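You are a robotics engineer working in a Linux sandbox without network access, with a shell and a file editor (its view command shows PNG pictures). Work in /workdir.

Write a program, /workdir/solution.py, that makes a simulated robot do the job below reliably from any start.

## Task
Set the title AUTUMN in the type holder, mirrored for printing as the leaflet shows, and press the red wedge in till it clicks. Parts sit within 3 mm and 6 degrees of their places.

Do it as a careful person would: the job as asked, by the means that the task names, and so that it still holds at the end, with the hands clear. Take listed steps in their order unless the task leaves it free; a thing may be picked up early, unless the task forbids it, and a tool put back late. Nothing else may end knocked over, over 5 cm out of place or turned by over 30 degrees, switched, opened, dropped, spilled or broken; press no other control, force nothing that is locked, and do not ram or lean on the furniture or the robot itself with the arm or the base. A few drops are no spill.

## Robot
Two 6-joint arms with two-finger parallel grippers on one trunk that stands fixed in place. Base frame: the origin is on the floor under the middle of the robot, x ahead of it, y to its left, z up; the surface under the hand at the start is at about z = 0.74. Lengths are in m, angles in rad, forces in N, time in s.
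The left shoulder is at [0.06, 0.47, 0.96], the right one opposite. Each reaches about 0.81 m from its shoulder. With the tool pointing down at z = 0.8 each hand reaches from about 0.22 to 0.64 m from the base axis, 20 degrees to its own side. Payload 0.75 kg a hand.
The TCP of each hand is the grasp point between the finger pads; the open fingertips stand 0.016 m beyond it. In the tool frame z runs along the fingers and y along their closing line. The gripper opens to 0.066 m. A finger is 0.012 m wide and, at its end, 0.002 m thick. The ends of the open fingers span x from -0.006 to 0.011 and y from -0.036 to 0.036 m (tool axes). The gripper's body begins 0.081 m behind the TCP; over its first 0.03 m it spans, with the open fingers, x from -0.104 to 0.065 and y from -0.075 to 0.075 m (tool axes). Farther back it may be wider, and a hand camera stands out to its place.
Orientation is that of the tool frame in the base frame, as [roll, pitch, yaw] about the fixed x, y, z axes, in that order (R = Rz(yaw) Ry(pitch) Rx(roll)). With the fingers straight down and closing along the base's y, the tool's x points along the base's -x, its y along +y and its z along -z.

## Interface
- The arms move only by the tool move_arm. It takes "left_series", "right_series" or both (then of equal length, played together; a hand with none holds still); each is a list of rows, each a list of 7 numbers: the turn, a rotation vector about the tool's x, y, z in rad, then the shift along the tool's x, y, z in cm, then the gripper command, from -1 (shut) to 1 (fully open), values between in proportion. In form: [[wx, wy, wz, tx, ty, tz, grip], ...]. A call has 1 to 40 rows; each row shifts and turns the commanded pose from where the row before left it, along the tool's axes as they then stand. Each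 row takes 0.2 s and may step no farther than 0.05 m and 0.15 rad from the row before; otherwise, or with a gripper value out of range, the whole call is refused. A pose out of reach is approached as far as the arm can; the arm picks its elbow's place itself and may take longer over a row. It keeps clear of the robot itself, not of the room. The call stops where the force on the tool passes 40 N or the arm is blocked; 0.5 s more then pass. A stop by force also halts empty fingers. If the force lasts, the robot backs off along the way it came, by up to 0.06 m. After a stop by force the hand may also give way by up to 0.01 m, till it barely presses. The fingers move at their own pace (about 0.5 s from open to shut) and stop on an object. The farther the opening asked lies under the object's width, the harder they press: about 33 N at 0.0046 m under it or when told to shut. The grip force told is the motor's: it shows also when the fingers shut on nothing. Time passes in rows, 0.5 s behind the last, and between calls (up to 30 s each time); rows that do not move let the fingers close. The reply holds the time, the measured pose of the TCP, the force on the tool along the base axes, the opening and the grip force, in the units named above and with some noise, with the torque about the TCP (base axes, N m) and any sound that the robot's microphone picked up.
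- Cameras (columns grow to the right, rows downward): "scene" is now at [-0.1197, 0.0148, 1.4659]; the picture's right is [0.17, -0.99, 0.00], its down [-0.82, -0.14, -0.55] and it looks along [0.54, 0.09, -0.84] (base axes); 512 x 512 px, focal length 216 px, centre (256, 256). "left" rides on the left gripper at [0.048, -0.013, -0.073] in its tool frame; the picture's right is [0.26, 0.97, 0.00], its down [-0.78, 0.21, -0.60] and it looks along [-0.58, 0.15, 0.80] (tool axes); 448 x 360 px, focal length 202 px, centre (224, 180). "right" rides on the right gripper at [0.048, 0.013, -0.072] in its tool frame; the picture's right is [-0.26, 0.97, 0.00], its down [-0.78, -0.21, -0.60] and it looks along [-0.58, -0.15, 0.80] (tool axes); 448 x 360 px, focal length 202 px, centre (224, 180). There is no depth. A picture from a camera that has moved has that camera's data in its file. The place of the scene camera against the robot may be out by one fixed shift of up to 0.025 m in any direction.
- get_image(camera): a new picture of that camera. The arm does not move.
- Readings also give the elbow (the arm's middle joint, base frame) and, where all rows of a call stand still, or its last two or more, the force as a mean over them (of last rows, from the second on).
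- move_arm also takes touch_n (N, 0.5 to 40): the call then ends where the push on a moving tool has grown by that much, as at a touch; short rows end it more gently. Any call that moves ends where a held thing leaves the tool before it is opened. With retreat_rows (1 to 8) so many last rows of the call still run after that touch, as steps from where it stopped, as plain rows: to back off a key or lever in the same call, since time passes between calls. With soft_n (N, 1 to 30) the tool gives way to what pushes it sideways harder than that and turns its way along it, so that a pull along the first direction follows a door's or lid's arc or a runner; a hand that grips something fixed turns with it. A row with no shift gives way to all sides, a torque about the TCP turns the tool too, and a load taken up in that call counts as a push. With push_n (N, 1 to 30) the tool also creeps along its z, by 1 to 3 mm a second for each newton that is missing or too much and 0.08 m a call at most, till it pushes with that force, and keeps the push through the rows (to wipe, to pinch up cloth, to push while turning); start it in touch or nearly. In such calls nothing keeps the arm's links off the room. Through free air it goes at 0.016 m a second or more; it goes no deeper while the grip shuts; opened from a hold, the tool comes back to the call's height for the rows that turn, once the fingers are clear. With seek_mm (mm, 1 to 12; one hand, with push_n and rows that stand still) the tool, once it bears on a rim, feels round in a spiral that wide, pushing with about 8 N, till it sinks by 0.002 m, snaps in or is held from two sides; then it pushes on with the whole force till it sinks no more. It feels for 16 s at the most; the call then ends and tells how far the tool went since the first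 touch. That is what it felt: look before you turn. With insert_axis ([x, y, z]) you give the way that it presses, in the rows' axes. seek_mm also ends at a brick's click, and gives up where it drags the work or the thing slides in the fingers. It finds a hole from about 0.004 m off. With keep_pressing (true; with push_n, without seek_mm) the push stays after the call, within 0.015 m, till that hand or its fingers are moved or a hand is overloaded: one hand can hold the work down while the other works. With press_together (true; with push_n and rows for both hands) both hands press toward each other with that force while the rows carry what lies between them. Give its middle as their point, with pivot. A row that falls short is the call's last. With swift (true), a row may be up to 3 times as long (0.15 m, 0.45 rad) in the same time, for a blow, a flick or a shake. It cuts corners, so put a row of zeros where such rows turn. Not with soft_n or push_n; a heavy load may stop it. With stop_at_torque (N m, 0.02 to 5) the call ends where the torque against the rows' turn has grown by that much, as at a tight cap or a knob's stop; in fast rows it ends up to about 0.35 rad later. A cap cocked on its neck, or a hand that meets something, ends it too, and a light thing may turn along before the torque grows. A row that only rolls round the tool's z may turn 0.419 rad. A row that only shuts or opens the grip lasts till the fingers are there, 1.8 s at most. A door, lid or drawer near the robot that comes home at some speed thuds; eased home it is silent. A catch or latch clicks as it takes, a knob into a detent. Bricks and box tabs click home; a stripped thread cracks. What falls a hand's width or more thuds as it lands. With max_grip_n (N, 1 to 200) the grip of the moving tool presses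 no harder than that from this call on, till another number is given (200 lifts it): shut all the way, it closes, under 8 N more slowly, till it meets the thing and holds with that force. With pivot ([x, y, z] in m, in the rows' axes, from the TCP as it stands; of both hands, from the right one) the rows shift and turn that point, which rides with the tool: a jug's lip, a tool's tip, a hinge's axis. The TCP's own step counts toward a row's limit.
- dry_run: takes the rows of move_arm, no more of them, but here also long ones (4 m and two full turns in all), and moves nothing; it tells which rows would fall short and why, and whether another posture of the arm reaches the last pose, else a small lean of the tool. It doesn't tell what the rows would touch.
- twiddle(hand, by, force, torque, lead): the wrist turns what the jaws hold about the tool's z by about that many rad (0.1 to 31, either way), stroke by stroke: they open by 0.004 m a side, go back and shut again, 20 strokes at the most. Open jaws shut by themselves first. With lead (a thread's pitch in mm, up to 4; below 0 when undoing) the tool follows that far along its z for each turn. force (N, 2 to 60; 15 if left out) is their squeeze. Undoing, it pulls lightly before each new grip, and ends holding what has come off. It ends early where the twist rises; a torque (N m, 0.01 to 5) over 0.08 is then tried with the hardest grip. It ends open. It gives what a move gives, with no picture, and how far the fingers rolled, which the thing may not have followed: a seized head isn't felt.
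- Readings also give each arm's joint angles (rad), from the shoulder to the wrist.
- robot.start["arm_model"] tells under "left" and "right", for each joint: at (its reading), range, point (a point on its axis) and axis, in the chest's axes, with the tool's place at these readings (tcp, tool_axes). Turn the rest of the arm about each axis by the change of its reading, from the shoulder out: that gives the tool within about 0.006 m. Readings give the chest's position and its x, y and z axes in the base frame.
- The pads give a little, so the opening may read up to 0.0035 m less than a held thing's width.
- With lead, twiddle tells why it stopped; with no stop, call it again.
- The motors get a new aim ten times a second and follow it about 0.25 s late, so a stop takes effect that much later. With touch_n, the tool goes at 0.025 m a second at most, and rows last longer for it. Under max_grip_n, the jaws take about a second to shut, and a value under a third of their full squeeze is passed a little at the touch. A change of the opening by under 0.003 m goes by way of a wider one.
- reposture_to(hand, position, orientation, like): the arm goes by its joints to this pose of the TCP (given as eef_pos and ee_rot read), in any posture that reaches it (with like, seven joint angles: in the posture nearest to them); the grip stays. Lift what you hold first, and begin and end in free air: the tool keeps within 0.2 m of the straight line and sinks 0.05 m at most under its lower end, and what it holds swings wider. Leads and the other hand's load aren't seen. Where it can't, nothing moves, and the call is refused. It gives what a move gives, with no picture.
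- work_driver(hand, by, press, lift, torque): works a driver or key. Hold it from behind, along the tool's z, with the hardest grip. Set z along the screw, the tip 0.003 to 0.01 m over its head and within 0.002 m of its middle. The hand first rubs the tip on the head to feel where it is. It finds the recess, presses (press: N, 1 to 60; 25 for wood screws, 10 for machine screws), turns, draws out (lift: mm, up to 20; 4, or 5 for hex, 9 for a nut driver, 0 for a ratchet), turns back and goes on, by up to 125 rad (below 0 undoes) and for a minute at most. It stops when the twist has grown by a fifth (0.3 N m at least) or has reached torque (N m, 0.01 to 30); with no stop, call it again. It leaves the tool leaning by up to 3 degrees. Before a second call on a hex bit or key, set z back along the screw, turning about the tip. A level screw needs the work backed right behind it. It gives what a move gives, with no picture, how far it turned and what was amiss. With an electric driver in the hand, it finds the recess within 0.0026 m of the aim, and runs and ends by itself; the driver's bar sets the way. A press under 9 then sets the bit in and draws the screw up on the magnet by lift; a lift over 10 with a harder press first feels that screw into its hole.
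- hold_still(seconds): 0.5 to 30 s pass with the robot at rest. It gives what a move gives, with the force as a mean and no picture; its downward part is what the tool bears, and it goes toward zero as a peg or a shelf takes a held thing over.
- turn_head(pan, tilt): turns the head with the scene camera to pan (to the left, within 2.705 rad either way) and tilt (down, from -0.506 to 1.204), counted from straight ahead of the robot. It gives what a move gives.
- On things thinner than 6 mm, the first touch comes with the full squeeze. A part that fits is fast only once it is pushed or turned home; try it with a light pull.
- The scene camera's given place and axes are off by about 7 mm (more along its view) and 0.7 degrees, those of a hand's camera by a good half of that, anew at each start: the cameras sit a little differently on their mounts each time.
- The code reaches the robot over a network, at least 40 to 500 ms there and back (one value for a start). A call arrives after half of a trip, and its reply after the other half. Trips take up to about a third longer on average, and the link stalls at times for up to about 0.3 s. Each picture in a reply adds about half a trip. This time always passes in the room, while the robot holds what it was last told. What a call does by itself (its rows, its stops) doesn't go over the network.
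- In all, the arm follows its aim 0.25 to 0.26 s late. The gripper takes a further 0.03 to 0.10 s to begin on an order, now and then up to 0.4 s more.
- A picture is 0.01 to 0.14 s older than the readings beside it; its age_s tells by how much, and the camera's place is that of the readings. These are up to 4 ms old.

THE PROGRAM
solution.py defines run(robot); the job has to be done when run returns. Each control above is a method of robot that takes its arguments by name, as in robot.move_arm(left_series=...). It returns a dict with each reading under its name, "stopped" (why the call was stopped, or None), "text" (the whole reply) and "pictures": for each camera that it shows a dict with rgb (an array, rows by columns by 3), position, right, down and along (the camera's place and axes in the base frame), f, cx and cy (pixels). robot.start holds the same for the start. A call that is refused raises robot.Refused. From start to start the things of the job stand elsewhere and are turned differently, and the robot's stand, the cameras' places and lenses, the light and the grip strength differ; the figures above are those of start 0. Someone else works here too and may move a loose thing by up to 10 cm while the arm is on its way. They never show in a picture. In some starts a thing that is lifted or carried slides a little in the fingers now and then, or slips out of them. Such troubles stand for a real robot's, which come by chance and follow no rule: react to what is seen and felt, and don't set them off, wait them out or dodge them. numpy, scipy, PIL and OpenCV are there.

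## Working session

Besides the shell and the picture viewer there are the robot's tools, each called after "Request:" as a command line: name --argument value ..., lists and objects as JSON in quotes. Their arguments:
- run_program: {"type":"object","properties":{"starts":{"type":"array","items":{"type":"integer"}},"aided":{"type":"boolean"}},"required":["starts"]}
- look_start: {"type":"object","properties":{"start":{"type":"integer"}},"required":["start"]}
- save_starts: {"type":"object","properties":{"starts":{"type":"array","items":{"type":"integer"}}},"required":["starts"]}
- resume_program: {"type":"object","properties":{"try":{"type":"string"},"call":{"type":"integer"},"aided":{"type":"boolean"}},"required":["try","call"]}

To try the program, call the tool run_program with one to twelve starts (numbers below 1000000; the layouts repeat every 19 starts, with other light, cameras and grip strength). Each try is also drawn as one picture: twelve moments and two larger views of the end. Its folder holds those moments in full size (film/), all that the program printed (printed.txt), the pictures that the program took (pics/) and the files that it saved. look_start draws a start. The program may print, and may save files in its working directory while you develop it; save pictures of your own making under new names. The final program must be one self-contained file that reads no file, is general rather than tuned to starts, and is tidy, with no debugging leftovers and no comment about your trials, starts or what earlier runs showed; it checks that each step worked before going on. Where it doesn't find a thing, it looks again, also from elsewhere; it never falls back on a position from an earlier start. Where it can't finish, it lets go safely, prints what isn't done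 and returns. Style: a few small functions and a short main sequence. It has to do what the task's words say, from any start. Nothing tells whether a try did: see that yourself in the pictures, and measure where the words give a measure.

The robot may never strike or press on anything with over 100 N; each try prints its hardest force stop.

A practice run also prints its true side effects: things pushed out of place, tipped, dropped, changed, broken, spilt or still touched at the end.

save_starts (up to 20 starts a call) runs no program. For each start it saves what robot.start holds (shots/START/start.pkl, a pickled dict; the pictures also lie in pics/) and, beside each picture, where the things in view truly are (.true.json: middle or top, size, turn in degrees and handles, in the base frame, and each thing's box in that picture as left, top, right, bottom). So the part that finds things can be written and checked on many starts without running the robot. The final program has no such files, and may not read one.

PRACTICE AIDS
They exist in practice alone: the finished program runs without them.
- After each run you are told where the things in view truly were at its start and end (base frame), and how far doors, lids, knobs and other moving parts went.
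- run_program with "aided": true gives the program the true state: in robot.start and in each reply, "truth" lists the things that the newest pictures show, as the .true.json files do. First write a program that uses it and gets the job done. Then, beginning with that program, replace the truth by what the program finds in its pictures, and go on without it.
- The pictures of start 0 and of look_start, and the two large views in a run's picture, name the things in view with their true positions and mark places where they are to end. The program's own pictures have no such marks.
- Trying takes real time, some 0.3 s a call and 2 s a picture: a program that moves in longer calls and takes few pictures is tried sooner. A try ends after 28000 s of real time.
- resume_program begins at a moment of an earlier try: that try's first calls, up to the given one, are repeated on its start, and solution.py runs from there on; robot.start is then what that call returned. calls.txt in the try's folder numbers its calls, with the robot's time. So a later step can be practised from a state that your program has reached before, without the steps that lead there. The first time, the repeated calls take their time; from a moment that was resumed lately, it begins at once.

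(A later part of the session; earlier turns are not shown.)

```bash
cd /workdir; cat src/p4*.py src/p5*.py src/p6*.py
```

```text
# ---------------------------------------------------------------- what is known

class Belief:
    """A Kalman filter over small errors; each user owns some of its columns."""

    def __init__(self):
        self.x, self.P = np.zeros(0), np.zeros((0, 0))

    def add(self, sigma):
        cols = np.arange(len(sigma)) + len(self.x)
        self.x, self.P = np.pad(self.x, (0, len(sigma))), np.pad(self.P, (0, len(sigma)))
        self.blur(cols, sigma)
        return cols

    def blur(self, cols, sigma, keep=1.0):
        """Keeps that share of these errors and adds new doubt to them."""
        self.x[cols] *= keep
        self.P[cols] *= keep
        self.P[:, cols] *= keep
        self.P[cols, cols] += np.square(sigma)

    def expect(self, predict, cols):
        """A predicted pose, its slope in the errors, and its covariance."""
        T, slope = predict(), np.zeros((6, len(self.x)))
        for col in cols:
            self.x[col] += 1e-3
            slope[:, col] = gap(T, predict()) / 1e-3
            self.x[col] -= 1e-3
        return T, slope, slope @ self.P @ slope.T

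    def absorb(self, predict, cols, fit, sigma, gate=30):
        """Takes in a fitted pose, unless it is too far from the predicted one."""
        T, slope, doubt = self.expect(predict, cols)
        surprise = fit.rows @ gap(T, fit.pose) + fit.misses
        weight = inv(fit.rows @ (doubt + np.diag(sigma ** 2)) @ fit.rows.T + np.eye(6))
        if surprise @ weight @ surprise > gate:
            return False
        link = self.P @ (fit.rows @ slope).T
        self.x += link @ weight @ surprise
        self.P -= link @ weight @ link.T
        self.P = (self.P + self.P.T) / 2
        return True


LYING = spread((6, 6, 0.1), (0.1, 0.1, 8))


class Thing:
    """The holder or a part. It rides with its parent: an arm, the holder, or nothing."""

    def __init__(self, belief, kind, T):
        self.belief, self.kind, self.own = belief, kind, belief.add(np.zeros(6))
        self.clarity, self.seen = 0, False
        self.put(T, LYING)

    @property
    def shape(self):
        return SHAPES[self.kind]

    @property
    def cols(self):
        return np.r_[self.own, self.parent.cols] if self.parent else self.own

    def put(self, T, sigma, parent=None):
        self.base, self.parent = T, parent
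        self.belief.blur(self.own, sigma, keep=0)

    def local(self):
        error = self.belief.x[self.own]
        T = pose(turn=error[3:]) @ self.base
        T[:3, 3] = self.base[:3, 3] + error[:3]
        return T

    def pose(self):
        return self.parent.pose() @ self.local() if self.parent else self.local()

    def top(self):
        return apply(self.pose(), self.shape.corners)[:, 2].max() + (TYPE_HIGH - BODY) * MM * bool(self.shape.glyph)


# ---------------------------------------------------------------- an arm

class Setback(Exception):
    """A step didn't work: look again and begin it anew."""


WOBBLE = spread(0.7, 0.3)
BACKLASH = np.array([4, 24, 7, 3, 3, 3]) / 1000
JOINT_RANGE = np.array([(-1.2, 2.4), (-1.5, 1.19), (0.35, 2.9), (-2.95, 2.95), (0.3, 2.1), (-2.95, 2.95)])


def camera_mount(side):
    s = SIGN[side]
    T = pose((0.0483, 0.013 * s, -0.0724))
    T[:3, :3] = Rotation.from_matrix([[-0.2558 * s, -0.776, -0.5767], [0.9667, -0.2053 * s, -0.1526 * s], [0, -0.5965, 0.8026]]).as_matrix()
    return T


class Arm:
    """q holds the motors' angles and aim their command. A joint sticks while aim - q lies within its backlash round sag."""

    def __init__(self, robot, side, belief, sounds):
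        self.robot, self.side, self.belief, self.sounds = robot, side, belief, sounds
        self.cols = belief.add(np.r_[np.array([0.8, 0.6, 0.7, 2.8, 2.3, 2.3]) * DEG, spread(4, 0.1), spread(1.3, 0.3), WOBBLE])
        self.mount_cols = belief.add(spread((2.5, 2.5, 7), 0.4))
        self.nominal_mount, self.q, self.grip, self.parked = camera_mount(side), None, 1.0, False
        self.read(robot.start)
        self.begin_anew()

    def begin_anew(self):
        """Takes the command to be where the arm stands, as it is at the start and after a stop."""
        self.aim, self.sag = self.q.copy(), np.zeros(6)

    def read(self, reply):
        """Takes the motors' angles, the opening and the sounds from a reply."""
        T = pose(reply[self.side + "_eef_pos"], Rotation.from_euler("xyz", reply[self.side + "_ee_rot"]).as_rotvec())
        self.stand(inverse(self.side, T))
        self.opening, self.reply = reply[self.side + "_grip_width"], reply
        self.sounds += [line for line in reply.get("text", "").split("\n") if "heard" in line]

    def stand(self, q):
        """Takes on new angles. The farther they are from the old, the less the passing errors stay the same."""
        if self.q is not None:
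            keep = np.exp(-norm(q - self.q) / 0.7)
            self.belief.blur(self.cols[-6:], WOBBLE * np.sqrt(1 - keep ** 2) + spread(0.05, 0.02), keep)
        self.q = q

    def pose(self, q=None):
        """Where the tool truly is at these motor angles."""
        e = self.belief.x[self.cols]
        tool = forward(self.side, (self.q if q is None else q) + e[:6])
        return pose(e[6:9], e[9:12]) @ tool @ pose(e[12:15] + e[18:21], e[15:18] + e[21:24])

    def angles(self, T):
        """The motor angles that truly bring the tool to a pose."""
        e = self.belief.x[self.cols]
        return inverse(self.side, inv(pose(e[6:9], e[9:12])) @ T @ inv(pose(e[12:15] + e[18:21], e[15:18] + e[21:24]))) - e[:6]

    def reserve(self, T):
        """How far the joints stay from their limits at a pose; below zero it is out of reach."""
        q = self.angles(T)
        return min((q - JOINT_RANGE[:, 0]).min(), (JOINT_RANGE[:, 1] - q).min())

    def mount(self):
        e = self.belief.x[self.mount_cols]
        return self.nominal_mount @ pose(e[:3], e[3:])

    def camera(self, q=None):
        return self.pose(q) @ self.mount()

    def send(self, aims, pace=0.03, **options):
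        """Leads the command through these joint angles, at most `pace` metres a row, and eases into the last."""
        rows, T = [], forward(self.side, self.aim)
        for aim in aims:
            if aim is not aims[-1] and np.abs(aim - self.aim).max() < 0.004:
                continue
            count = max(norm(gap(T, forward(self.side, aim))[:3]) / pace, np.abs(aim - self.aim).sum() / 0.14)
            shares = np.linspace(0, 1, int(count) + 2)[1:]
            if aim is aims[-1] and count > 0.3:
                shares = np.r_[shares[:-1], 1 - shares[0] * np.array([0.4, 0.1, 0])]
            for share in shares:
                change = gap(T, forward(self.side, self.aim + share * (aim - self.aim)))
                rows.append([*change[3:].tolist(), *(100 * change[:3]).tolist(), self.grip])
                T = T @ pose(change[:3], change[3:])
            self.aim = aim
        rows = rows or [[0] * 6 + [self.grip]]
        for first in range(0, len(rows), 40):
            self.read(self.robot.move_arm(**{self.side + "_series": rows[first:first + 40]}, **options))
            if self.reply["stopped"] or "out of reach" in self.reply["text"]:
                self.begin_anew()
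                raise Setback(f"the {self.side} arm was stopped: {self.reply['stopped'] or 'out of reach'}")

    def take_up(self, aim, q, change):
        """How far the command must go before the joints begin on a change."""
        way = np.sign(change) * (np.abs(change) > 1e-4)
        return way * np.maximum(BACKLASH / 2 - way * (aim - q - self.sag), 0)

    def follow(self, path, pace=0.03):
        """Moves through these motor angles, taking up each joint's backlash as it turns round."""
        aims, stretch = [self.aim], np.zeros(6)
        for start, end in zip([self.q] + path, path):
            aims.append(aims[-1] + self.take_up(aims[-1], start, end - start))
            aims.append(aims[-1] + end - start)
            stretch = np.where(stretch * (end - start) < 0, 0, stretch) + end - start
        self.send(aims, pace)
        slid = np.sign(stretch) * (stretch + self.q - path[-1]) > 0.006
        self.sag = np.where(slid, self.aim - self.q - np.sign(stretch) * BACKLASH / 2, self.sag)

    def settle(self, target, point=np.eye(4), tolerance=spread(1, 1), tries=6):
        """Creeps up on a pose of a point that rides with the tool, by the joints that promise most."""
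        for left in range(tries, -1, -1):
            T = self.pose() @ point
            miss = gap(T, target) / tolerance
            if np.abs(miss).max() < 1 or not left:
                return np.abs(miss).max() < 1
            slope = np.array([gap(T, self.pose(self.q + step) @ point) / tolerance for step in np.eye(6) * 1e-3]).T / 1e-3
            choices = []
            for joints in list(itertools.product((0, 1), repeat=6))[1:]:
                change = np.linalg.lstsq(slope * joints, miss, rcond=None)[0] * joints
                doubt = 0.08 * np.abs(self.take_up(self.aim, self.q, change)) + 0.03 * np.abs(change) + 0.001
                choices.append((np.square(slope @ change - miss).sum() + np.square(slope * joints * doubt).sum() / 2, change))
            self.follow([self.q + min(choices, key=lambda choice: choice[0])[1]], pace=0.008)

    def relax(self, sag):
        """Stops pressing: brings the command back to where it lay with the hand in free air."""
        self.sag = sag
        self.send([self.q + sag], pace=0.008)

    def set_opening(self, opening):
        self.grip = float(np.clip(opening / 0.033 - 1, -1, 1))
        self.send([])


# ---------------------------------------------------------------- the things on the table

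FINGER_HULL = [*FINGER_BACK, *FINGER_FRONT, (-3, 0, 16), (7, 0, 16), (-31, 8, -65), (16, 18, -26), (6, 70, -34), (-31, 70, -65)]
GOOD_MATCH, CLEAR = 0.6, 1400


def clarity(view, T):
    """Pixels per metre on a level face at this pose, up to what is enough for reading it."""
    return min(view.focal * np.sqrt(abs(T[:3, 2] @ T[:3, 3]) / max(T[2, 3], 0.03) ** 3), CLEAR)


class World:
    def __init__(self, robot):
        self.belief, self.table, self.sounds = Belief(), Table(), []
        self.arms = [Arm(robot, side, self.belief, self.sounds) for side in SIGN]
        self.robot, self.active, self.holder, self.parts = robot, None, None, []

    def things(self):
        return self.parts + [self.holder] * (self.holder is not None)

    def held(self, arm):
        return [thing for thing in self.things() if thing.parent is arm]

    def lying(self):
        return [thing for thing in self.things() if not isinstance(thing.parent, Arm)]

    def loose(self, kind=None):
        return [part for part in self.parts if not part.parent and kind in (None, part.kind)]

    def row(self):
        """The parts that are set in the holder, from the brass stop on."""
        return sorted((part for part in self.parts if part.parent is self.holder is not None), key=lambda part: -part.local()[0, 3])

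    def heights(self, but=None):
        return self.table.heights([thing for thing in self.lying() if thing is not but])

    def latched(self):
        """Whether the wedge was heard to click in, and hasn't been heard to come loose since."""
        heard = " ".join(self.sounds)
        return heard.rfind("snap") > heard.rfind("pop")

    def photo(self, arm):
        return View(self.robot.get_image(camera=arm.side)["pictures"][arm.side])

    def glance(self, view, arm):
        """Measures the fingers and the holder in a picture."""
        self.measure_fingers(view, arm)
        for s in (-1, 1):
            view.cover(apply(inv(arm.mount()), finger_points(FINGER_HULL, arm.opening, s) * MM), 3)
        if not (self.holder and self.follow(view, arm, self.holder)):
            self.find_holder(view, arm)

    def study(self, view, arm):
        """Brings the parts and the table's map up to date with a picture."""
        for part in self.parts:
            self.follow(view, arm, part)
        self.find_parts(view, arm)
        known = view.free - self.unexplained(view, arm, [thing for thing in self.lying() if thing.seen])
        self.table.add(view, arm.camera(), self.lying(), known)

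    def look(self, arm):
        view = self.photo(arm)
        self.glance(view, arm)
        self.study(view, arm)

    def observation(self, arm, thing):
        """How a thing's pose in the arm's camera follows from the errors, and from which."""
        return lambda: inv(arm.camera()) @ thing.pose(), np.unique(np.r_[arm.cols, arm.mount_cols, thing.cols])

    def blockers(self, arm, but=None):
        return [(thing.shape, inv(arm.camera()) @ thing.pose()) for thing in self.things() if thing is not but]

    def absorb(self, arm, thing, fit):
        far = norm(fit.pose[:3, 3])
        return self.belief.absorb(*self.observation(arm, thing), fit, spread(0.1 + 2 * far, 0.15 if thing is self.holder else 0.7))

    def measure_fingers(self, view, arm):
        """Finds how the camera sits against the empty fingers."""
        observation = lambda: inv(arm.mount()), arm.mount_cols
        guess, _, doubt = self.belief.expect(*observation)
        unsure = np.sqrt(np.trace(doubt[:3, :3]))
        if unsure > 0.3 * MM and not self.held(arm):
            shifts = grid((0, -4, 4), (0, -4, 4), (0, -8, 8))[:27 if unsure > 3 * MM else 1] * MM
            shape, doubt = fingers_shape(arm.opening), doubt + np.diag(spread(0.3, 0.1) ** 2)
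            fit = max((fit_edges(view, shape, pose(shift) @ guess, doubt, [], (14, 10, 6, 3, 2, 2)) for shift in shifts), key=lambda fit: fit.matched)
            if fit.matched > GOOD_MATCH:
                self.belief.absorb(*observation, fit, spread(0.25, 0.1))

    def follow(self, view, arm, thing):
        """Measures a known thing near where it is expected."""
        thing.seen = False
        if view.sample(np.ones_like(view.free), view.project(apply(inv(arm.camera()) @ thing.pose(), thing.shape.corners))).any():
            guess, _, doubt = self.belief.expect(*self.observation(arm, thing))
            if np.trace(doubt[:3, :3]) < (10 * MM) ** 2:
                fit = best_fit(view, thing.shape, guess, doubt, self.blockers(arm, thing), thing.parent is not arm)
                thing.seen = fit.matched > GOOD_MATCH and fit.count > (10 if thing.parent is arm else 20) and self.absorb(arm, thing, fit)
        return thing.seen

    def on_level(self, view, arm, pixel, height):
        """The point at that height over the table that a pixel shows; None if that is no place for work."""
        camera = arm.camera()
        ray = camera[:3, :3] @ np.r_[(pixel - view.centre) / view.focal, 1]
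        point = camera[:3, 3] + ray * (TABLE + height - camera[2, 3]) / ray[2]
        within = 0.15 < point[0] < 0.7 and abs(point[1]) < 0.5 and at(self.table.leaflet, point) == 0
        return point if within and ray[2] < -0.5 * norm(ray) else None

    def find_holder(self, view, arm):
        """Looks for a red and a brass stop at the holder's length from each other."""
        ends = [[self.on_level(view, arm, middle, 0.021) for middle, _ in blobs(mask * view.free)]
                for mask in (view.redness > 0.35, (view.redness < -0.07) & (view.warmth > 0.4))]
        for red, brass in itertools.product(*ends):
            if red is None or brass is None or abs(norm(brass - red) / ((STOP + END) * MM) - 1) > 0.2:
                continue
            eye = arm.camera()[:3, 3]
            middle = eye + ((red + brass) / 2 - eye) * (STOP + END) * MM / norm(brass - red)
            guess = pose(middle - (0, 0, 0.021)) @ yaw(np.arctan2(*(brass - red)[1::-1]))
            inside = [(part.shape, inv(arm.camera()) @ guess @ part.local()) for part in self.row()]
            fit = best_fit(view, SHAPES["holder"], inv(arm.camera()) @ guess, np.diag(spread(5, 4) ** 2), inside)
            if fit.matched > GOOD_MATCH and fit.count > 60:
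                known, self.holder = self.holder, self.holder or Thing(self.belief, "holder", guess)
                self.holder.seen = known and self.absorb(arm, known, fit) or self.place(arm, self.holder, fit)
                for part in self.loose():
                    if np.all(np.abs(gap(self.holder.pose(), part.pose())[:3]) < (0.11, 0.033, 0.005)):
                        self.parts.remove(part)
                return

    def place(self, arm, thing, fit):
        """Takes a thing as lying on the table where a fit shows it."""
        T = arm.camera() @ fit.pose
        thing.put(pose((T[0, 3], T[1, 3], TABLE)) @ yaw(np.arctan2(T[1, 0], T[0, 0])), LYING)
        return self.absorb(arm, thing, fit)

    def unexplained(self, view, arm, things):
        """The free pixels that none of these things covers."""
        free, view.free = view.free, view.free.copy()
        for thing in things:
            view.cover(apply(inv(arm.camera()) @ thing.pose(), thing.shape.corners), 2)
        usable, view.free = view.free, free
        return usable

    def find_parts(self, view, arm):
        """Reads the wooden and red patches that no known thing accounts for, and forgets parts that are gone."""
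        for kinds, high in ((list(GLYPHS), 0.015), (["wedge"], 0.012)):
            known = [thing for thing in self.things() if thing.parent or thing is self.holder
                     or thing.seen and thing.clarity > 0.75 * clarity(view, inv(arm.camera()) @ thing.pose())]
            usable = self.unexplained(view, arm, known)
            for middle, area in blobs((evidence(tint_of(view, kinds[0])) > 0) * usable):
                point = self.on_level(view, arm, middle, high)
                if point is not None:
                    depth = apply(inv(arm.camera()), point)
                    if 200 < area * depth[2] ** 3 / norm(depth) / (MM * view.focal) ** 2 < 2400:
                        self.read_part(view, arm, kinds, np.r_[point[:2], TABLE], usable)
        for part in self.loose():
            if not part.seen and self.is_gone(view, arm, part):
                self.parts.remove(part)

    def read_part(self, view, arm, kinds, point, usable):
        """Finds which part lies at a point, and how. A reading from a clearer view isn't overruled."""
        to_camera = inv(arm.camera())
        clear = clarity(view, to_camera @ pose(point))
        old = next((part for part in self.loose() if part.kind in kinds and norm(part.pose()[:3, 3] - point) < 0.028), None)
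        if old and clear < 0.8 * old.clarity:
            kinds = [old.kind]
        guesses = [(kind, to_camera @ pose(point) @ yaw(angle * DEG)) for kind in kinds for angle in range(0, 360, 12)]
        blockers = [(thing.shape, to_camera @ thing.pose()) for thing in self.things() if thing.seen and thing is not old]
        kind, fit = read_off(view, guesses, usable, blockers)
        if fit.matched < 0.75 or view.sample(view.free, view.project(apply(fit.pose, SHAPES[kind].corners))).mean() < 0.8:
            return
        if kind == "wedge" and old and abs(gap(to_camera @ old.pose(), fit.pose)[5]) > np.pi / 2:
            fit = fit_edges(view, SHAPES[kind], fit.pose @ yaw(np.pi), np.diag(spread(3, 2) ** 2), blockers, (2, 2))
        part = old or Thing(self.belief, kind, arm.camera() @ fit.pose)
        same = old and old.kind == kind and abs(gap(to_camera @ old.pose(), fit.pose)[5]) < 0.3
        part.kind, part.clarity = kind, max(clear, part.clarity if same else 0)
        part.seen = same and (part.seen or self.absorb(arm, part, fit)) or self.place(arm, part, fit)
        if part.seen and not old:
            self.parts.append(part)

    def is_gone(self, view, arm, part):
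        """Whether the place of a part is in plain view and shows nothing of its colour."""
        points = apply(inv(arm.camera()) @ part.pose(), (part.shape.corners * 3 + part.shape.corners.mean(0)) / 4)
        pixels = view.project(points)
        in_view = (view.sample(view.free, pixels) > 0) & ~hidden(points, self.blockers(arm, part))
        return in_view.all() and points[:, 2].max() < 0.3 and (view.sample(evidence(tint_of(view, part.kind)), pixels) > 0).mean() < 0.2
```

```bash
cd /workdir; cat src/p7*.py src/p8*.py src/p9*.py
```

```text
# ---------------------------------------------------------------- free space

MAP_CORNER, MAP_SIZE = np.array([0.0, -0.7]), (1400, 800)    # cells of 1 mm; rows run along y
CLUTTER_HEIGHT, LEAFLET_SLOPE = 0.075, np.tan(26 * DEG)
ROBOT_FRONT, ROBOT_HEIGHT = 0.2, 0.095                       # the plate that the robot stands on


def cells(points):
    """Column and row on the table's map."""
    return np.clip(np.round((points[..., :2] - MAP_CORNER) / MM).astype(np.int32), 0, np.array(MAP_SIZE[::-1]) - 1)


def at(table_map, points):
    column, row = cells(np.asarray(points)).T
    return table_map[row, column]


def onto_table(view, camera, image):
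    """An image laid onto the table's map; zero where the camera doesn't see the table."""
    to_camera = inv(camera) @ np.array([[MM, 0, MAP_CORNER[0]], [0, MM, MAP_CORNER[1]], [0, 0, TABLE], [0, 0, 1]])
    lens = np.array([[view.focal, 0, view.centre[0]], [0, view.focal, view.centre[1]], [0, 0, 1]])
    laid = cv2.warpPerspective(image.astype(np.float32), lens @ to_camera[:3], MAP_SIZE[::-1], flags=cv2.WARP_INVERSE_MAP | cv2.INTER_LINEAR)
    depth = to_camera[2, 0] * np.arange(MAP_SIZE[1]) + to_camera[2, 1] * np.arange(MAP_SIZE[0])[:, None] + to_camera[2, 2]
    return laid * ((depth > 0.03) & (depth < 0.5))


class Table:
    """Maps of the table: where it was seen bare, where there is room for a part, and how high the leaflet stands."""

    def __init__(self):
        self.bare, self.roomy = np.zeros((2, *MAP_SIZE), np.uint8)
        self.leaflet = np.zeros(MAP_SIZE, np.float32)

    def find_leaflet(self, shots, holder):
        """Finds the line behind the holder where the grey table turns to cream paper."""
        lines, ys = grid(holder[0] + np.arange(30, 260, 2) * MM, np.arange(-0.1, 0.11, 0.02)), np.linspace(-0.14, 0.14, 29)
        merit = np.zeros(len(lines))
        for view, camera in shots:
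            sides = []
            for offset in (-5 * MM, 5 * MM):
                xs = lines[:, :1] + lines[:, 1:] * ys + offset
                pixels = view.project(apply(inv(camera), np.c_[xs.ravel(), np.tile(ys + holder[1], len(lines)), np.full(xs.size, TABLE)]))
                sides.append((view.sample(view.warmth, pixels), view.sample(view.bare, pixels) > 0))
            rise = np.clip(sides[1][0] - sides[0][0], -0.06, 0.06) * sides[0][1] * sides[1][1]
            merit += rise.reshape(len(lines), -1).sum(1)
        foot, slant = lines[merit.argmax()]
        x, y = np.meshgrid(MAP_CORNER[0] + np.arange(MAP_SIZE[1]) * MM, MAP_CORNER[1] + np.arange(MAP_SIZE[0]) * MM)
        self.leaflet = np.maximum((x - foot - slant * (y - holder[1]) + 5 * MM) / LEAFLET_SLOPE, 0).astype(np.float32)

    def add(self, view, camera, things, known):
        """Enters what a picture shows. Known things, and the pixels that they cover, count as bare table."""
        laid = (onto_table(view, camera, view.bare) > 0.5).astype(np.uint8)
        for thing in things:
            draw_thing(laid, thing, 1, 8)
        self.bare |= laid | (onto_table(view, camera, known) > 0.5)
        self.roomy |= (cv2.distanceTransform(laid, cv2.DIST_L2, 3) > 24) & (self.leaflet == 0)

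    def clutter(self):
        """Where something unknown stands."""
        extent = np.zeros_like(self.bare)
        if self.roomy.any():
            cv2.fillConvexPoly(extent, cv2.convexHull(cv2.findNonZero(self.roomy[::4, ::4].copy())) * 4, 1)
        return cv2.morphologyEx(extent & ~self.bare, cv2.MORPH_OPEN, np.ones((13, 13)))

    def heights(self, things):
        """A map of how high things stand over the table."""
        heights = np.zeros(MAP_SIZE, np.float32)
        heights[:, :round(ROBOT_FRONT / MM)] = ROBOT_HEIGHT
        for thing in sorted(things, key=Thing.top):
            draw_thing(heights, thing, thing.top() - TABLE, 2)
        return np.maximum(np.maximum(heights, self.leaflet), cv2.dilate(self.clutter(), np.ones((17, 17))) * np.float32(CLUTTER_HEIGHT))


def draw_thing(table_map, thing, value, margin):
    hull = cv2.convexHull(cells(apply(thing.pose(), thing.shape.corners)))
    cv2.fillConvexPoly(table_map, hull, value)
    cv2.polylines(table_map, [hull], True, value, 2 * margin)


FINGER_SECTIONS = [(16, -3.5, 7.5, 3), (8, -6, 9, 6.5), (0, -9, 11, 10), (-12, -13, 13, 15), (-30, -19, 17, 25), (-55, -28, 24, 40)]
FINGER = np.vstack([grid(np.linspace(back, front, 4), (0, thick), [z]) for z, back, front, thick in FINGER_SECTIONS])
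HAND_BODY = MM * np.vstack([grid((-30, 0, 30), np.linspace(-75, 75, 9), (-81, -111)),      # the fingers' rail
                            grid((45, 68), (-30, 0, 30), (-70, -111)),                     # the camera
                            grid([-104], (-24, 0, 24), (-92, -115)), grid([-65], (-24, 0, 24), [-81]),
                            grid((-40, 40), (-45, 45), (-150, -200, -240))])               # the wrist


def hand_points(opening, tips=True):
    """Points on the hand's outside, in the tool's frame."""
    finger = FINGER if tips else FINGER[FINGER[:, 2] < -20]
    return np.vstack([HAND_BODY] + [finger_points(finger, opening, s) * MM for s in (-1, 1)])


def clearance(heights, T, points):
    """How high these points of the tool stay over whatever is under them."""
    points = apply(T, points)
    return (points[:, 2] - TABLE - at(heights, points)).min()


# ---------------------------------------------------------------- getting about and looking

def up(height):
    return pose((0, 0, height))


def pointing(position, turn, lean):
    """The tool pointing down, turned about the vertical; a positive lean swings its tip toward the camera's side."""
    return pose(position) @ yaw(turn) @ pitch(np.pi + lean)


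PARKING = {side: pointing((0.27, -0.36 * s, TABLE + 0.22), 0, 0) for side, s in SIGN.items()}


def travel(world, arm, target, opening=None):
    """Takes a hand to a pose by the lowest way that is clear, with the other hand parked."""
    for other in world.arms:
        if other is not arm and not other.parked and target is not PARKING[arm.side]:
            park(world, other)
    world.active, arm.parked = arm, False
    heights, points = world.heights(), hand_points(max(arm.opening, opening or 0))
    for thing in world.held(arm):
        points = np.vstack([points, apply(thing.local(), thing.shape.corners)])
    ways = []
    for rise in (0, 0.015, 0.03, 0.05, 0.08, 0.12, 0.17):
        lift, back = up(min(rise, 0.03)), pose((-0.3 * max(rise - 0.03, 0), 0, rise))
        way = [arm.angles(T) for T in (lift @ arm.pose(), back @ arm.pose(), back @ target, lift @ target, target)]
        room = min(clearance(heights, arm.pose(q), points) for q in np.linspace(*way[1:3], int(norm(way[2] - way[1]) / 0.03) + 2))
        if rise == 0 or min(arm.reserve(back @ arm.pose()), arm.reserve(back @ target)) > -0.02:
            ways.append((min(room, 0.012) - rise / 100, way))
        if room > 0.012:
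            break
    if opening and not world.held(arm):
        arm.grip = min(opening / 0.033 - 1, 1.0)
    arm.follow(max(ways, key=lambda entry: entry[0])[1])


def park(world, arm):
    travel(world, arm, PARKING[arm.side])
    arm.parked = True


def look_at(world, point, distance=0.16, vary=0):
    """Takes a picture of a point from the handiest place; vary > 0 gives other places."""
    heights, choices = world.heights(), []
    for arm, turn, lean in itertools.product(world.arms, np.arange(0, 360, 30) * DEG, np.array([0, 15, 30]) * DEG):
        T = pointing((0, 0, 0), turn, lean)
        T[:3, 3] = np.r_[point[:2], TABLE] - apply(T @ arm.mount(), np.array([0, -0.4, 0.92]) * distance)
        if arm.reserve(T) > 0.05 and clearance(heights, T, hand_points(0.066)) > 0.025 and apply(T, (0, 0, -HAND))[0] < point[0]:
            choices.append((norm(arm.angles(T) - arm.q) + 2 * (arm is not world.active), arm, T))
    if choices:
        _, arm, T = sorted(choices, key=lambda choice: choice[0])[4 * vary % len(choices)]
        travel(world, arm, T, 0.066)
        world.look(arm)


Shot = namedtuple("Shot", "view arm q opening")


def overview(world, arm, vary):
    """Takes pictures of one half of the table from well above it."""
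    shots, s = [], SIGN[arm.side]
    for x, turn, lean, opening in ((0.3, -10, 3, 0.066), (0.37, 10, -8, 0.05), (0.41, -5, -22, 0.066)):
        place = (x - 0.015 * vary, -s * (0.13 - 0.03 * vary), TABLE + 0.19 + 0.03 * (vary % 2))
        travel(world, arm, pointing(place, s * (turn + 15 * vary) * DEG, lean * DEG), opening)
        shots.append(Shot(world.photo(arm), arm, arm.q, arm.opening))
    # The fingers are the one thing that is dark in the same place in both wide-open pictures.
    both = copy.copy(shots[0].view)
    both.rgb = np.maximum(shots[0].view.rgb, shots[-1].view.rgb)
    world.measure_fingers(both, arm)
    return shots


def replay(world, shots):
    """Gives each shot's view and arm, with the arm taken as standing where it then stood."""
    for view, arm, q, opening in shots + [Shot(None, arm, arm.q, arm.opening) for arm in world.arms]:
        arm.stand(q)
        arm.opening = opening
        if view:
            yield view, arm


def survey(world, vary=0):
    """Finds the holder, the leaflet behind it, the parts, and whatever else stands on the table."""
    shots = [shot for arm in sorted(world.arms, key=lambda arm: arm is not world.active) for shot in overview(world, arm, vary)]
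    found = False
    for view, arm in replay(world, shots):
        world.glance(view, arm)
        found = found or world.holder and world.holder.seen
    if not found:
        raise Setback("the holder isn't to be seen")
    world.table.bare[:] = world.table.roomy[:] = 0
    if not world.table.leaflet.any():
        world.table.find_leaflet([(view, arm.camera()) for view, arm in replay(world, shots)], world.holder.pose()[:3, 3])
    for view, arm in replay(world, shots):
        world.study(view, arm)


def search(world, kind):
    """Looks closely at whatever is unread or was read from afar, then at the whole table, till such a part is found."""
    for vary in range(3):
        patches = [MAP_CORNER + middle * MM for middle, area in blobs(world.table.clutter()) if area < 2500]
        for place in patches + [part.pose()[:2, 3] for part in sorted(world.loose(), key=lambda part: part.clarity) if part.clarity < 1000]:
            if not world.loose(kind):
                look_at(world, place, 0.17, vary)
        if not world.loose(kind):
            survey(world, vary + 1)
        if world.loose(kind):
            return
    raise Setback(f"no {kind} is to be seen")


# ---------------------------------------------------------------- grips and plans

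ROW = [*TITLE, "wedge"]
SLOTS = np.array([STOP - sum(WIDTH[kind] + 0.25 for kind in ROW[:n + 1]) + WIDTH[ROW[n]] / 2 for n in range(len(TITLE))] + [7.5 - STOP]) * MM
HOVER, TIP_HEIGHT = 0.032, 0.0115
LEANS = (0, 10, -10, 20, -20, 25, -25, 30, -30, 35, -35, 40, -40)

# tool: the tool's pose in the part's frame. width: what the fingers close on.
Grip = namedtuple("Grip", "arm tool opening width")


def grips(world, kind, turns=(0, 180)):
    """The ways to hold a part by its upper half."""
    for arm, turn, lean, play in itertools.product(world.arms, turns, LEANS, (16, 9)):
        tool, width = pointing((0, 0, 0), turn * DEG, lean * DEG), WIDTH[kind] if turn % 180 else DEPTH
        tool[:3, 3] = -apply(tool, (0.002, 0, 0.011))
        tool[2, 3] += TIP_HEIGHT - apply(tool, [(-0.003, 0, 0.016), (0.007, 0, 0.016)])[:, 2].min()
        yield Grip(arm, tool, (width + play) * MM, width * MM)


def ease(heights, grip, T, tips=True):
    """Up to 1 where a grip has reach and room to spare with the part at this pose; below 0 where it has none."""
    tool = T @ grip.tool
    reach = min(grip.arm.reserve(tool), grip.arm.reserve(up(HOVER) @ tool)) / 0.15
    return reach if reach < 0 else min(reach, clearance(heights, tool, hand_points(grip.opening, tips)) / 0.01, 1)


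def merit(world, grip, *eases):
    """Ranks grips by their tightest spot; upright and wide-open ones, and the hand at work, are a little better."""
    return min(eases) * (1 - 0.5 * (1 + grip.tool[2, 2]) + 10 * (grip.opening - grip.width) + 0.05 * (grip.arm is world.active))


def slot_pose(world, x, z=FLOOR * MM, y=0):
    return world.holder.pose() @ pose((x, y, z))


def setting_ease(world, heights, grip, index):
    """The ease of a grip at a slot; less where the fingers lean over the row."""
    across = abs(grip.tool[1, 1]) > 0.9
    return across * ease(heights, grip, slot_pose(world, SLOTS[index]), False) * (1 + 0.6 * min(grip.tool[0, 2], 0))


def setting_grips(world, index):
    """The grips with which a part can go into its slot, each with its ease there."""
    heights = world.heights()
    eases = [(setting_ease(world, heights, grip, index), grip) for grip in grips(world, ROW[index])]
    if max(value for value, _ in eases) <= 0:
        raise Setback(f"no hand reaches the place of the {ROW[index]}")
    return [(value, grip) for value, grip in eases if value > 0]


def free_spots(world, heights):
    """Places to put a part down, those first that both hands reach."""
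    spots = grid(np.arange(0.26, 0.52, 0.015), np.arange(-0.25, 0.25, 0.015), [TABLE])
    room = at(cv2.distanceTransform((heights == 0).astype(np.uint8), cv2.DIST_L2, 3), spots)
    cost = norm(spots[:, :2] - (0.35, 0), axis=1) - 3 * MM * np.minimum(room, 48)
    return [spots[n] for n in np.argsort(cost) if at(world.table.roomy, spots[n]) and room[n] > 28]


def plan_relay(world, part, taking, setting):
    """Which of the taking grips gets a part to a free spot, and to which pose, so that a setting grip can take it there."""
    heights, plans = world.heights(but=part), []
    taking, setting = (sorted(ways, key=lambda way: -merit(world, way[1], way[0]))[:6] for ways in (taking, setting))
    for spot, turn in itertools.product(free_spots(world, heights)[:24:3], np.arange(0, 360, 30) * DEG):
        T = pose(spot) @ yaw(turn)
        after = max([merit(world, grip, value, ease(heights, grip, T)) for value, grip in setting] + [0.01])
        plans += [(merit(world, grip, value, ease(heights, grip, T)) * after - abs(gap(part.pose(), T)[5]) / 1000, grip, T) for value, grip in taking]
    return max(plans, key=lambda plan: plan[0], default=(0, None, None))


def plan(world, index, setting):
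    """Chooses the part for a slot and a grip: one that can set it, or else one that can bring it to a better spot."""
    plans = []
    for part in world.loose(ROW[index]):
        heights = world.heights(but=part)
        for flip in (np.eye(4), yaw(np.pi))[:1 + (part.kind == "wedge")]:
            plans += [(merit(world, grip, value, ease(heights, grip, part.pose() @ flip)), part, flip, grip) for value, grip in setting]
    if max(plan[0] for plan in plans) < 0.5 * max(merit(world, grip, value) for value, grip in setting):
        for part in world.loose(ROW[index]):
            heights = world.heights(but=part)
            taking = [(ease(heights, grip, part.pose()), grip) for grip in grips(world, part.kind, (0, 90, 180, 270))]
            value, grip, _ = plan_relay(world, part, taking, setting)
            plans.append((value / 2, part, np.eye(4), grip))
    value, part, flip, grip = max(plans, key=lambda plan: plan[0])
    if value <= 0:
        raise Setback(f"no hand can take the {ROW[index]}")
    part.base = part.base @ flip
    return part, grip


# ---------------------------------------------------------------- handling

IN_HAND = spread((1.5, 0.45, 1.5), (1, 5, 1))
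FINE, ROUGH = spread((1.5, 0.4, 1.2), (1, 1.5, 0.6)), spread(1.2, 1.5)


def pick(world, part, grip):
    """Looks at a part from just over it and again between the fingers, then takes it."""
    arm, kind = grip.arm, part.kind
    travel(world, arm, up(HOVER) @ part.pose() @ grip.tool, grip.opening)
    for height in (HOVER, 0):
        expected = part.pose()
        world.look(arm)
        if height and not part.seen and part in world.parts:
            world.parts.remove(part)
        if part not in world.parts or part.kind != kind or np.any(np.abs(gap(expected, part.pose())) > spread(10, 15)):
            raise Setback(f"the {kind} isn't where it was")
        if height:
            arm.settle(up(0.02) @ part.pose(), inv(grip.tool), spread(2.5, 3))
        arm.settle(part.pose(), inv(grip.tool), ROUGH * (1.5 if height else 1))
    arm.set_opening(0)
    if abs(arm.opening + 0.0015 - grip.width) > 0.004:
        arm.set_opening(grip.opening)
        raise Setback(f"the fingers didn't close on the {kind}")
    hold(arm, part)
    part.grip = grip


def hold(arm, part):
    """Takes a part as squared up between the pads."""
    T = inv(arm.pose()) @ part.pose()
    axis = T[:3, np.abs(T[1, :3]).argmax()]
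    middle = apply(T, (0, 0, 0.015))
    T = pose(middle * (1, 0, 1), np.cross(axis * np.sign(axis[1]), (0, 1, 0))) @ pose(-middle) @ T
    part.put(T, IN_HAND, arm)


def carry(world, part, T):
    """Carries the held part to a pose and measures how it sits in the fingers."""
    travel(world, part.parent, T @ inv(part.local()))
    world.belief.blur(part.own, IN_HAND * (1, 0.2, 1, 0.2, 1, 0.2))
    world.look(part.parent)


def release(part, opening):
    """Opens the fingers and lifts them off the part."""
    arm = part.parent
    part.put(part.pose(), spread(1, 1))
    arm.set_opening(opening)
    arm.follow([arm.angles(up(HOVER) @ arm.pose())], pace=0.015)


def put_down(world, part, spot):
    arm = part.parent
    carry(world, part, up(HOVER + 0.004) @ spot)
    if ease(world.heights(), part.grip, spot) < 0:
        raise Setback("the spot is no longer free")
    arm.settle(up(0.007) @ spot, part.local(), spread(3, 1.5))
    arm.settle(spot, part.local(), spread((3, 3, 1), (1.5, 1.5, 3)), 3)
    release(part, part.grip.opening)
    part.put(pose(np.r_[part.pose()[:2, 3], TABLE]) @ yaw(np.arctan2(*part.pose()[1::-1, 0])), LYING / 3)


def enter(world, part, x):
    """Lowers the held part between the rails; where it lands on one, tries again a little to the side."""
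    arm, side = part.parent, 0
    carry(world, part, slot_pose(world, x, 0.046))
    for aside in (0, 0.4, 0.8, 0, -0.5, 1.2, -1):
        if not (part.seen and world.holder.seen):
            raise Setback("the part and the holder don't both show where they should")
        if not side:
            arm.settle(slot_pose(world, x, 0.041), part.local(), spread(2, 2))
        arm.settle(slot_pose(world, x, (RAIL_TOP + 4) * MM, side * aside * MM), part.local(), FINE * 1.5)
        world.look(arm)
        arm.settle(slot_pose(world, x, (RAIL_TOP + 2) * MM, side * aside * MM), part.local(), FINE)
        sag = arm.sag
        arm.settle(slot_pose(world, x, (RAIL_TOP - 4) * MM, side * aside * MM), part.local(), FINE * 1.5, 3)
        world.belief.blur(world.holder.own, spread((0.5, 0.5, 0), (0, 0, 0.3)))
        world.belief.blur(part.own, spread((0.3, 0.1, 0.5), (0, 1, 0)))
        world.look(arm)
        _, y, z = gap(world.holder.pose(), part.pose())[:3]
        if z < (RAIL_TOP - 2) * MM:
            return sag
        side = side or -np.sign(y)
    raise Setback(f"the {part.kind} doesn't go between the rails")


def leave_in_holder(world, part, sag):
    """Lets go of a part in the holder and looks how it lies there."""
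    arm = part.parent
    arm.relax(sag)
    x = gap(world.holder.pose(), part.pose())[0]
    release(part, 0.04)
    part.put(pose((x, 0, FLOOR * MM)), spread((2, 0.7, 1), 1.5), world.holder)
    world.belief.blur(world.holder.own, spread((1.5, 1.5, 0), (0, 0, 0.7)))
    world.look(arm)


def set_block(world, part, index):
    sag = enter(world, part, SLOTS[index] - 0.004)
    part.parent.settle(slot_pose(world, SLOTS[index], (FLOOR + 1) * MM), part.local(), spread((0.7, 1.2, 1.5), 1.5), 4)
    leave_in_holder(world, part, sag)


def press(world, arm, point):
    """Presses a point that rides with the tool down at the wedge's place, harder by steps, till the wedge clicks."""
    for _ in range(16):
        if world.latched() or arm.reply[arm.side + "_wrist_force"][2] > 30:
            return
        z = gap(world.holder.pose(), arm.pose() @ point)[2]
        arm.settle(slot_pose(world, SLOTS[-1], z - 0.003), point, spread((1.2, 1.2, 0.7), 1.5), 1)


def set_wedge(world, part, index):
    sag = enter(world, part, SLOTS[index])
    press(world, part.parent, part.local())
    leave_in_holder(world, part, sag)


def advance(world):
    """Does the next thing toward filling the first empty slot: find a part, take it, move it to a better spot, or set it."""
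    index = len(world.row())
    setting = setting_grips(world, index)
    part = next((part for part in world.parts if isinstance(part.parent, Arm)), None)
    if not part:
        if not world.loose(ROW[index]):
            return search(world, ROW[index])
        return pick(world, *plan(world, index, setting))
    if setting_ease(world, world.heights(), part.grip, index) > 0.4 * max(value for value, _ in setting):
        return (set_wedge if part.kind == "wedge" else set_block)(world, part, index)
    value, _, spot = plan_relay(world, part, [(1, part.grip)], setting)
    if value <= 0:
        raise Setback(f"there is no free spot for the {part.kind}")
    put_down(world, part, spot)


def recover(world):
    """Forgets a part that has left the fingers, and lifts the hand."""
    arm = world.active
    for part in world.held(arm):
        if arm.opening < part.grip.width - 0.006:
            world.parts.remove(part)
    arm.follow([arm.angles(up(HOVER) @ arm.pose())], pace=0.015)


def run(robot):
    world = World(robot)
    for attempt in range(12):
        try:
            if attempt:
                recover(world)
            survey(world, attempt % 3)
            for _ in range(40):
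                if len(world.row()) < len(ROW):
                    advance(world)
            break
        except Setback as trouble:
            print(trouble)
    park(world, world.active)
```

```bash
cd /workdir; cat dev/debug.py; cat dev/build.sh; cat dev/ed.py; cat dev/t26.py; ls; ls dev
```

```text
# ======================================================== development only
import pickle, time, os, traceback
np.set_printoptions(suppress=True, linewidth=200, precision=3)
import builtins
TRACE=open('trace.txt','w')
def print(*a,**k):
    builtins.print(*a,file=TRACE,flush=True)
    t=' '.join(map(str,a))
    if not t.startswith((' ','>','left joints','right joints')): builtins.print(t[-400:])
def draw(w,arm,view,rgb,s=2):
    o=cv2.resize(np.ascontiguousarray((255*(rgb/255.)**0.7).astype(np.uint8)),None,fx=s,fy=s,interpolation=cv2.INTER_CUBIC)
    c,_=cv2.findContours(cv2.resize(view.free,None,fx=s,fy=s,interpolation=0),cv2.RETR_LIST,cv2.CHAIN_APPROX_SIMPLE); cv2.drawContours(o,c,-1,(0,0,255),1)
    for t in w.things():
        T=inv(arm.camera())@t.pose()
        e,ol=visible_edges(view,t.shape,T,w.blockers(arm,t),t.parent is not arm)
        for p in view.project(apply(T,e[:,:2].mean(1))): cv2.circle(o,tuple(int(x) for x in ((p+.5)*s-.5)*16),16,(0,255,0) if t.seen else (255,0,255),-1,cv2.LINE_AA,4)
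        if len(e):
            p=view.project(T[:3,3])*s; f=DBG['fits'].get(id(t))
            cv2.putText(o,t.kind+(' %.2f'%f.matched if f else ''),(int(np.clip(p[0],0,800))+20,int(np.clip(p[1],40,700))-20),0,0.6,(255,255,0),2)
    return o
DBG=dict(n=0,calls=0,fits={},truth=None,log=[])
def mmdeg(g): return '['+' '.join('%.1f'%x for x in g/spread(1,1))+']'
def snapshot(w):
    return pickle.dumps(dict(x=w.belief.x,P=w.belief.P.astype(np.float64),active=w.active and w.active.side,
        arms=[{k:v for k,v in vars(a).items() if k not in('belief','robot','reply','sounds')} for a in w.arms],
        things=[dict({k:v for k,v in vars(t).items() if k not in('belief','parent','grip')},grip=getattr(t,'grip',None) and (t.grip.arm.side,*t.grip[1:]),parent=t.parent and (t.parent.side if isinstance(t.parent,Arm) else 'holder')) for t in w.things()]))
_vinit=View.__init__
def vinit(v,pic): _vinit(v,pic); v.pic=pic; v.fits={}; v.call=DBG['calls']; v.truth=DBG['truth']; DBG['view']=v
View.__init__=vinit
_winit=World.__init__
def winit(w,r): _winit(w,r); DBG['world']=w
World.__init__=winit
_bf=best_fit
def best_fit(*a,**k): DBG['last']=_bf(*a,**k); return DBG['last']
_fo=World.follow
def fo(w,view,arm,t):
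    DBG['last']=None; DBG['view']=view; r=_fo(w,view,arm,t)
    if DBG['last'] is not None: view.fits[id(t)]=DBG['last']
    return r
World.follow=fo
_ab=World.absorb
def ab(w,arm,t,fit): DBG['view'].fits[id(t)]=fit; return _ab(w,arm,t,fit)
World.absorb=ab
_glance=World.glance
def glance(w,v,arm):
    v.tool=arm.pose(); v.before=snapshot(w); DBG['view']=v; _glance(w,v,arm)
World.glance=glance
_study=World.study
def study(w,view,arm):
    n=DBG['n']; DBG['n']+=1; t0=time.time(); pic=view.pic; DBG['view']=view
    DBG['log'].append(dict(n=n,call=view.call,side=arm.side,before=view.before,truth=view.truth,png=cv2.imencode('.png',pic['rgb'])[1],f=pic['f'],cx=pic['cx'],cy=pic['cy']))
    _study(w,view,arm); F=DBG['fits']=view.fits
    print('  look',n,'call',view.call,arm.side[0],'%.1fs'%(time.time()-t0),' '.join('%s%s%.2f/%d'%(t.kind,'+' if t.seen else '-',F[id(t)].matched,F[id(t)].count) for t in w.things() if id(t) in F and F[id(t)].count),'jump',mmdeg(gap(view.tool,arm.pose())),
        *['| held in holder '+mmdeg(gap(w.holder.pose(),t.pose()))+' in hand '+mmdeg(w.belief.x[t.own]) for t in w.held(arm) if w.holder and norm(t.pose()[:2,3]-w.holder.pose()[:2,3])<0.09])
    cv2.imwrite('v%03d.jpg'%n,draw(w,arm,view,pic['rgb'])[...,::-1],[cv2.IMWRITE_JPEG_QUALITY,88])
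World.study=study
class Spy:
    def __init__(s,r): s.r=r; s.start=r.start; s.Refused=r.Refused
    def __getattr__(s,name):
        def f(**kw):
            out=getattr(s.r,name)(**kw); DBG['calls']+=1
            if out.get('truth'): DBG['truth']=out['truth']
            odd=[l for l in out.get('text','').split('\n') if not l.startswith(('left_','right_','left j','right j','time_s','chest','head pan')) and name!='get_image']
            if out.get('stopped') or odd: print('!! call',DBG['calls'],str(odd)[:200])
            return out
        return f
_settle=Arm.settle
def settle(a,target,point=np.eye(4),*k,**kw):
    c=DBG['calls']; e0=gap(target,a.pose()@point); r=_settle(a,target,point,*k,**kw)
    if VERBOSE: print('    settle',DBG['calls']-c,'' if r else 'FAIL','from',mmdeg(e0),'to',mmdeg(gap(target,a.pose()@point)),'F',a.reply[a.side+'_wrist_force'])
    return r
Arm.settle=settle
_follow=Arm.follow
def follow(a,path,*k,**kw):
    q0,a0=a.q,a.aim; _follow(a,path,*k,**kw)
    DBG['moves'].append((DBG['calls'],a.side,q0,path,a.q,a0,a.aim,a.sag.copy()))
    if VERBOSE>1: print('      follow ask',((path[-1]-q0)*1e3).round(1),'miss',((a.q-path[-1])*1e3).round(1),'play',((a.aim-a.q-a.sag)*1e3).round().astype(int))
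Arm.follow=follow
DBG['moves']=[]
VERBOSE=2
def traced(name):
    f=globals().get(name)
    if f is None: return
    def g(*a,**k):
        print('>',name,'call',DBG['calls'],*[x.kind if isinstance(x,Thing) else ('%s lean %d open %d'%(x.arm.side,round(np.degrees(np.arcsin(x.tool[2,0]))),x.opening*1e3)) if type(x).__name__=='Grip' else x if isinstance(x,str) else x[:3,3] if getattr(x,'shape',None)==(4,4) else '' for x in a])
        try: return f(*a,**k)
        except Setback as e:
            print('  SETBACK in',name,':',e); raise
    globals()[name]=g
for _n in('survey','search','pick','put_down','set_block','set_wedge','recover','shift_holder','push_row','stand_up','look_at','plan','press_wedge','check_row'): traced(_n)
def report(w):
    for t in w.things():
        T=t.pose(); print('  ',t.kind,T[:3,3],'yaw %.1f'%np.degrees(np.arctan2(T[1,0],T[0,0])),'clar %d'%t.clarity,'in holder '+mmdeg(gap(np.eye(4),t.local())) if t.parent and t.parent is w.holder else '')
    for a in w.arms:
        e=w.belief.x[a.cols]; print(' ',a.side,'joints',(e[:6]/DEG).round(1),'base',mmdeg(e[6:12]),'tool',mmdeg(e[12:18]),'mount',mmdeg(w.belief.x[a.mount_cols]))
_run=run
def run(robot):
    t0=time.time()
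    try: _run(Spy(robot))
    except Exception: print('CRASH',traceback.format_exc())
    w=DBG.get('world')
    if w:
        report(w); m=np.dstack([np.clip(w.heights()*3000,0,255),w.table.roomy*60,np.clip(w.heights()*3000,0,255)]).astype(np.uint8)
        cv2.imwrite('map.png',np.ascontiguousarray(m[200:1200,150:750].transpose(1,0,2)[::-1,::-1]))
        pickle.dump(dict(log=DBG['log'],table=dict(leaflet=w.table.leaflet.astype(np.float16),roomy=w.table.roomy,bare=w.table.bare),moves=DBG['moves'],end=snapshot(w)),open('log.pkl','wb'))
    print('latched',w.latched(),'row',''.join(p.kind[0] for p in w.row()),'done: calls',DBG['calls'],'looks',DBG['n'],'real %.0fs'%(time.time()-t0))
#!/bin/bash
# build.sh [extra main] : development build; build.sh final : the final file
cd /workdir
if [ "$1" = final ]; then cat src/p*.py > solution.py; else cat src/p*.py $1 dev/debug.py > solution.py; fi
python -m py_compile solution.py && wc -l solution.py
def sub(f,a,b):
    f='/workdir/src/'+[x for x in __import__('os').listdir('/workdir/src') if x.startswith(f)][0] if f[0]=='p' else f
    s=open(f).read(); assert s.count(a)>=1,(f,a); open(f,'w').write(s.replace(a,b))
def cut(f,a,b,new):
    f='/workdir/src/'+[x for x in __import__('os').listdir('/workdir/src') if x.startswith(f)][0] if f[0]=='p' else f
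    s=open(f).read(); i=s.index(a); j=s.index(b,i) if b else len(s); open(f,'w').write(s[:i]+new+s[j:])
exec(open('/workdir/dev/t22.py').read())
P=dict(k=1.3,pen=0.01,mn=3)
def cur(view,shape,guess,doubt,blockers,masked=True): return best_fit(view,shape,guess,doubt,blockers,masked)
def new(view,shape,guess,doubt,blockers,masked=True):
    doubt,fits=doubt+np.diag(spread(0.7,0.5)**2),[]
    sigma=np.sqrt(np.diag(doubt)[:2])
    for shift in grid((0,-1,1),(0,-1,1))*np.maximum(P['k']*sigma,P['mn']*MM):
        fits.append(fit_edges(view,shape,guess@pose((*shift,0)),doubt,blockers,(5,4,3,2,2),masked))
        if fits[0].count<15 or fits[0].matched>0.8 and sigma.max()*view.focal/norm(guess[:3,3])<2.5: break
    return max(fits,key=lambda f:f.matched-P['pen']*gap(guess,f.pose)@inv(doubt)@gap(guess,f.pose))
def coord(view,shape,guess,doubt,blockers,masked=True):
    doubt=doubt+np.diag(spread(0.7,0.5)**2); sigma=np.sqrt(np.diag(doubt))
    fit=lambda start: fit_edges(view,shape,start,doubt,blockers,P.get('r',(5,4,3,2,2)),masked)
    score=lambda f: f.matched-P['pen']*gap(guess,f.pose)@inv(doubt)@gap(guess,f.pose)
    best=fit(guess)
    for axis in P.get('ax',(1,0)):
        if best.count<15 or best.matched>0.8 and sigma[axis]<1.2*MM: continue
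        middle=best.pose@pose(np.eye(3)[axis]*gap(best.pose,guess)[axis])
        best=max([best]+[fit(middle@pose(np.eye(3)[axis]*k*max(P['k']*sigma[axis],P['mn']*MM))) for k in (-2,-1,1,2)],key=score)
    return best
for a in sys.argv[2:]: k,v=a.split('='); P[k]=eval(v)
rng=np.random.default_rng(1); R=[]; t0=time.time()
for b in B[::2]:
    v=mkview(b); C=inv(b['cam'])
    for k,T in b['things']:
        if k!='holder' and rng.random()<0.8: continue
        bl=[(SHAPES[k2],C@T2) for k2,T2 in b['things']+b['held'] if T2 is not T]; S=SHAPES[k]
        f0=fit_edges(v,S,C@T,np.diag(spread(1,0.6)**2),bl,(3,2,2,2))
        if f0.count<=20 or f0.matched<0.6: continue
        for rep in range(2):
            sg=spread((2.5,2.5,2),0.5); e=rng.normal(0,1,6)*sg*1.2; G=f0.pose@pose(e[:3],e[3:]); M=G@inv(f0.pose)
            f=globals()[sys.argv[1]](v,S,G,np.diag(sg**2),[(s,M@t) for s,t in bl])
            d=gap(f0.pose,f.pose); 
            bad=f.rows is not None and (lambda s: s@inv(f.rows@np.diag(spread(0.5,0.4)**2)@f.rows.T+np.eye(6))@s)(f.rows@d+f.misses)>25
            R.append((k,f.matched>0.6 and f.count>20,bad,f.matched,b['run'],b['n'],d[:3]/MM,f0.matched,f.count))
print(sys.argv[1:],'%.2fs each'%((time.time()-t0)/len(R)))
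for name,sel in (('holder',lambda r:r[0]=='holder'),('wedge',lambda r:r[0]=='wedge'),('block',lambda r:len(r[0])==1)):
    r=[x for x in R if sel(x)]; print(name,len(r),'missed',sum(not x[1] for x in r),'wrong',sum(x[1] and x[2] for x in r))
if 'show' in P:
    for x in R:
        if x[1] and x[2]: print(x[0],x[4],x[5],x[6].round(1),'%.2f %.2f'%(x[3],x[7]),x[8])
__pycache__
dev
pics
runs
shots
solution.py
src
src_bak1
start0
004_start12.txt
006_start126.txt
008_start18.txt
008_start31.txt
008_start63.txt
base.py
bench.pkl
bench.py
build.sh
c126b.pkl
cal.py
cal2.py
cal3.py
cal4.py
cam_014_start6.pkl
cam_015_start1.pkl
cam_015_start12.pkl
cam_015_start6.pkl
cam_017_start1.pkl
cam_017_start11.pkl
cam_017_start12.pkl
cam_017_start14.pkl
cam_017_start2.pkl
cam_017_start5.pkl
debug.py
e1.py
e2.py
e3.py
e4.py
e5.py
ed.py
fing0.py
fing1.py
lib.py
m1.py
m2.py
m3.py
m4.py
rep.py
rep1.py
sheet.py
t1.py
t10.py
t11.py
t12.py
t13.py
t14.py
t15.py
t16.py
t17.py
t18.py
t19.py
t2.py
t20.py
t21.py
t22.py
t23.py
t24.py
t25.py
t26.py
t27.py
t3.py
t4.py
t5.py
t6.py
t7.py
t8.py
t9.py
vs.py
```

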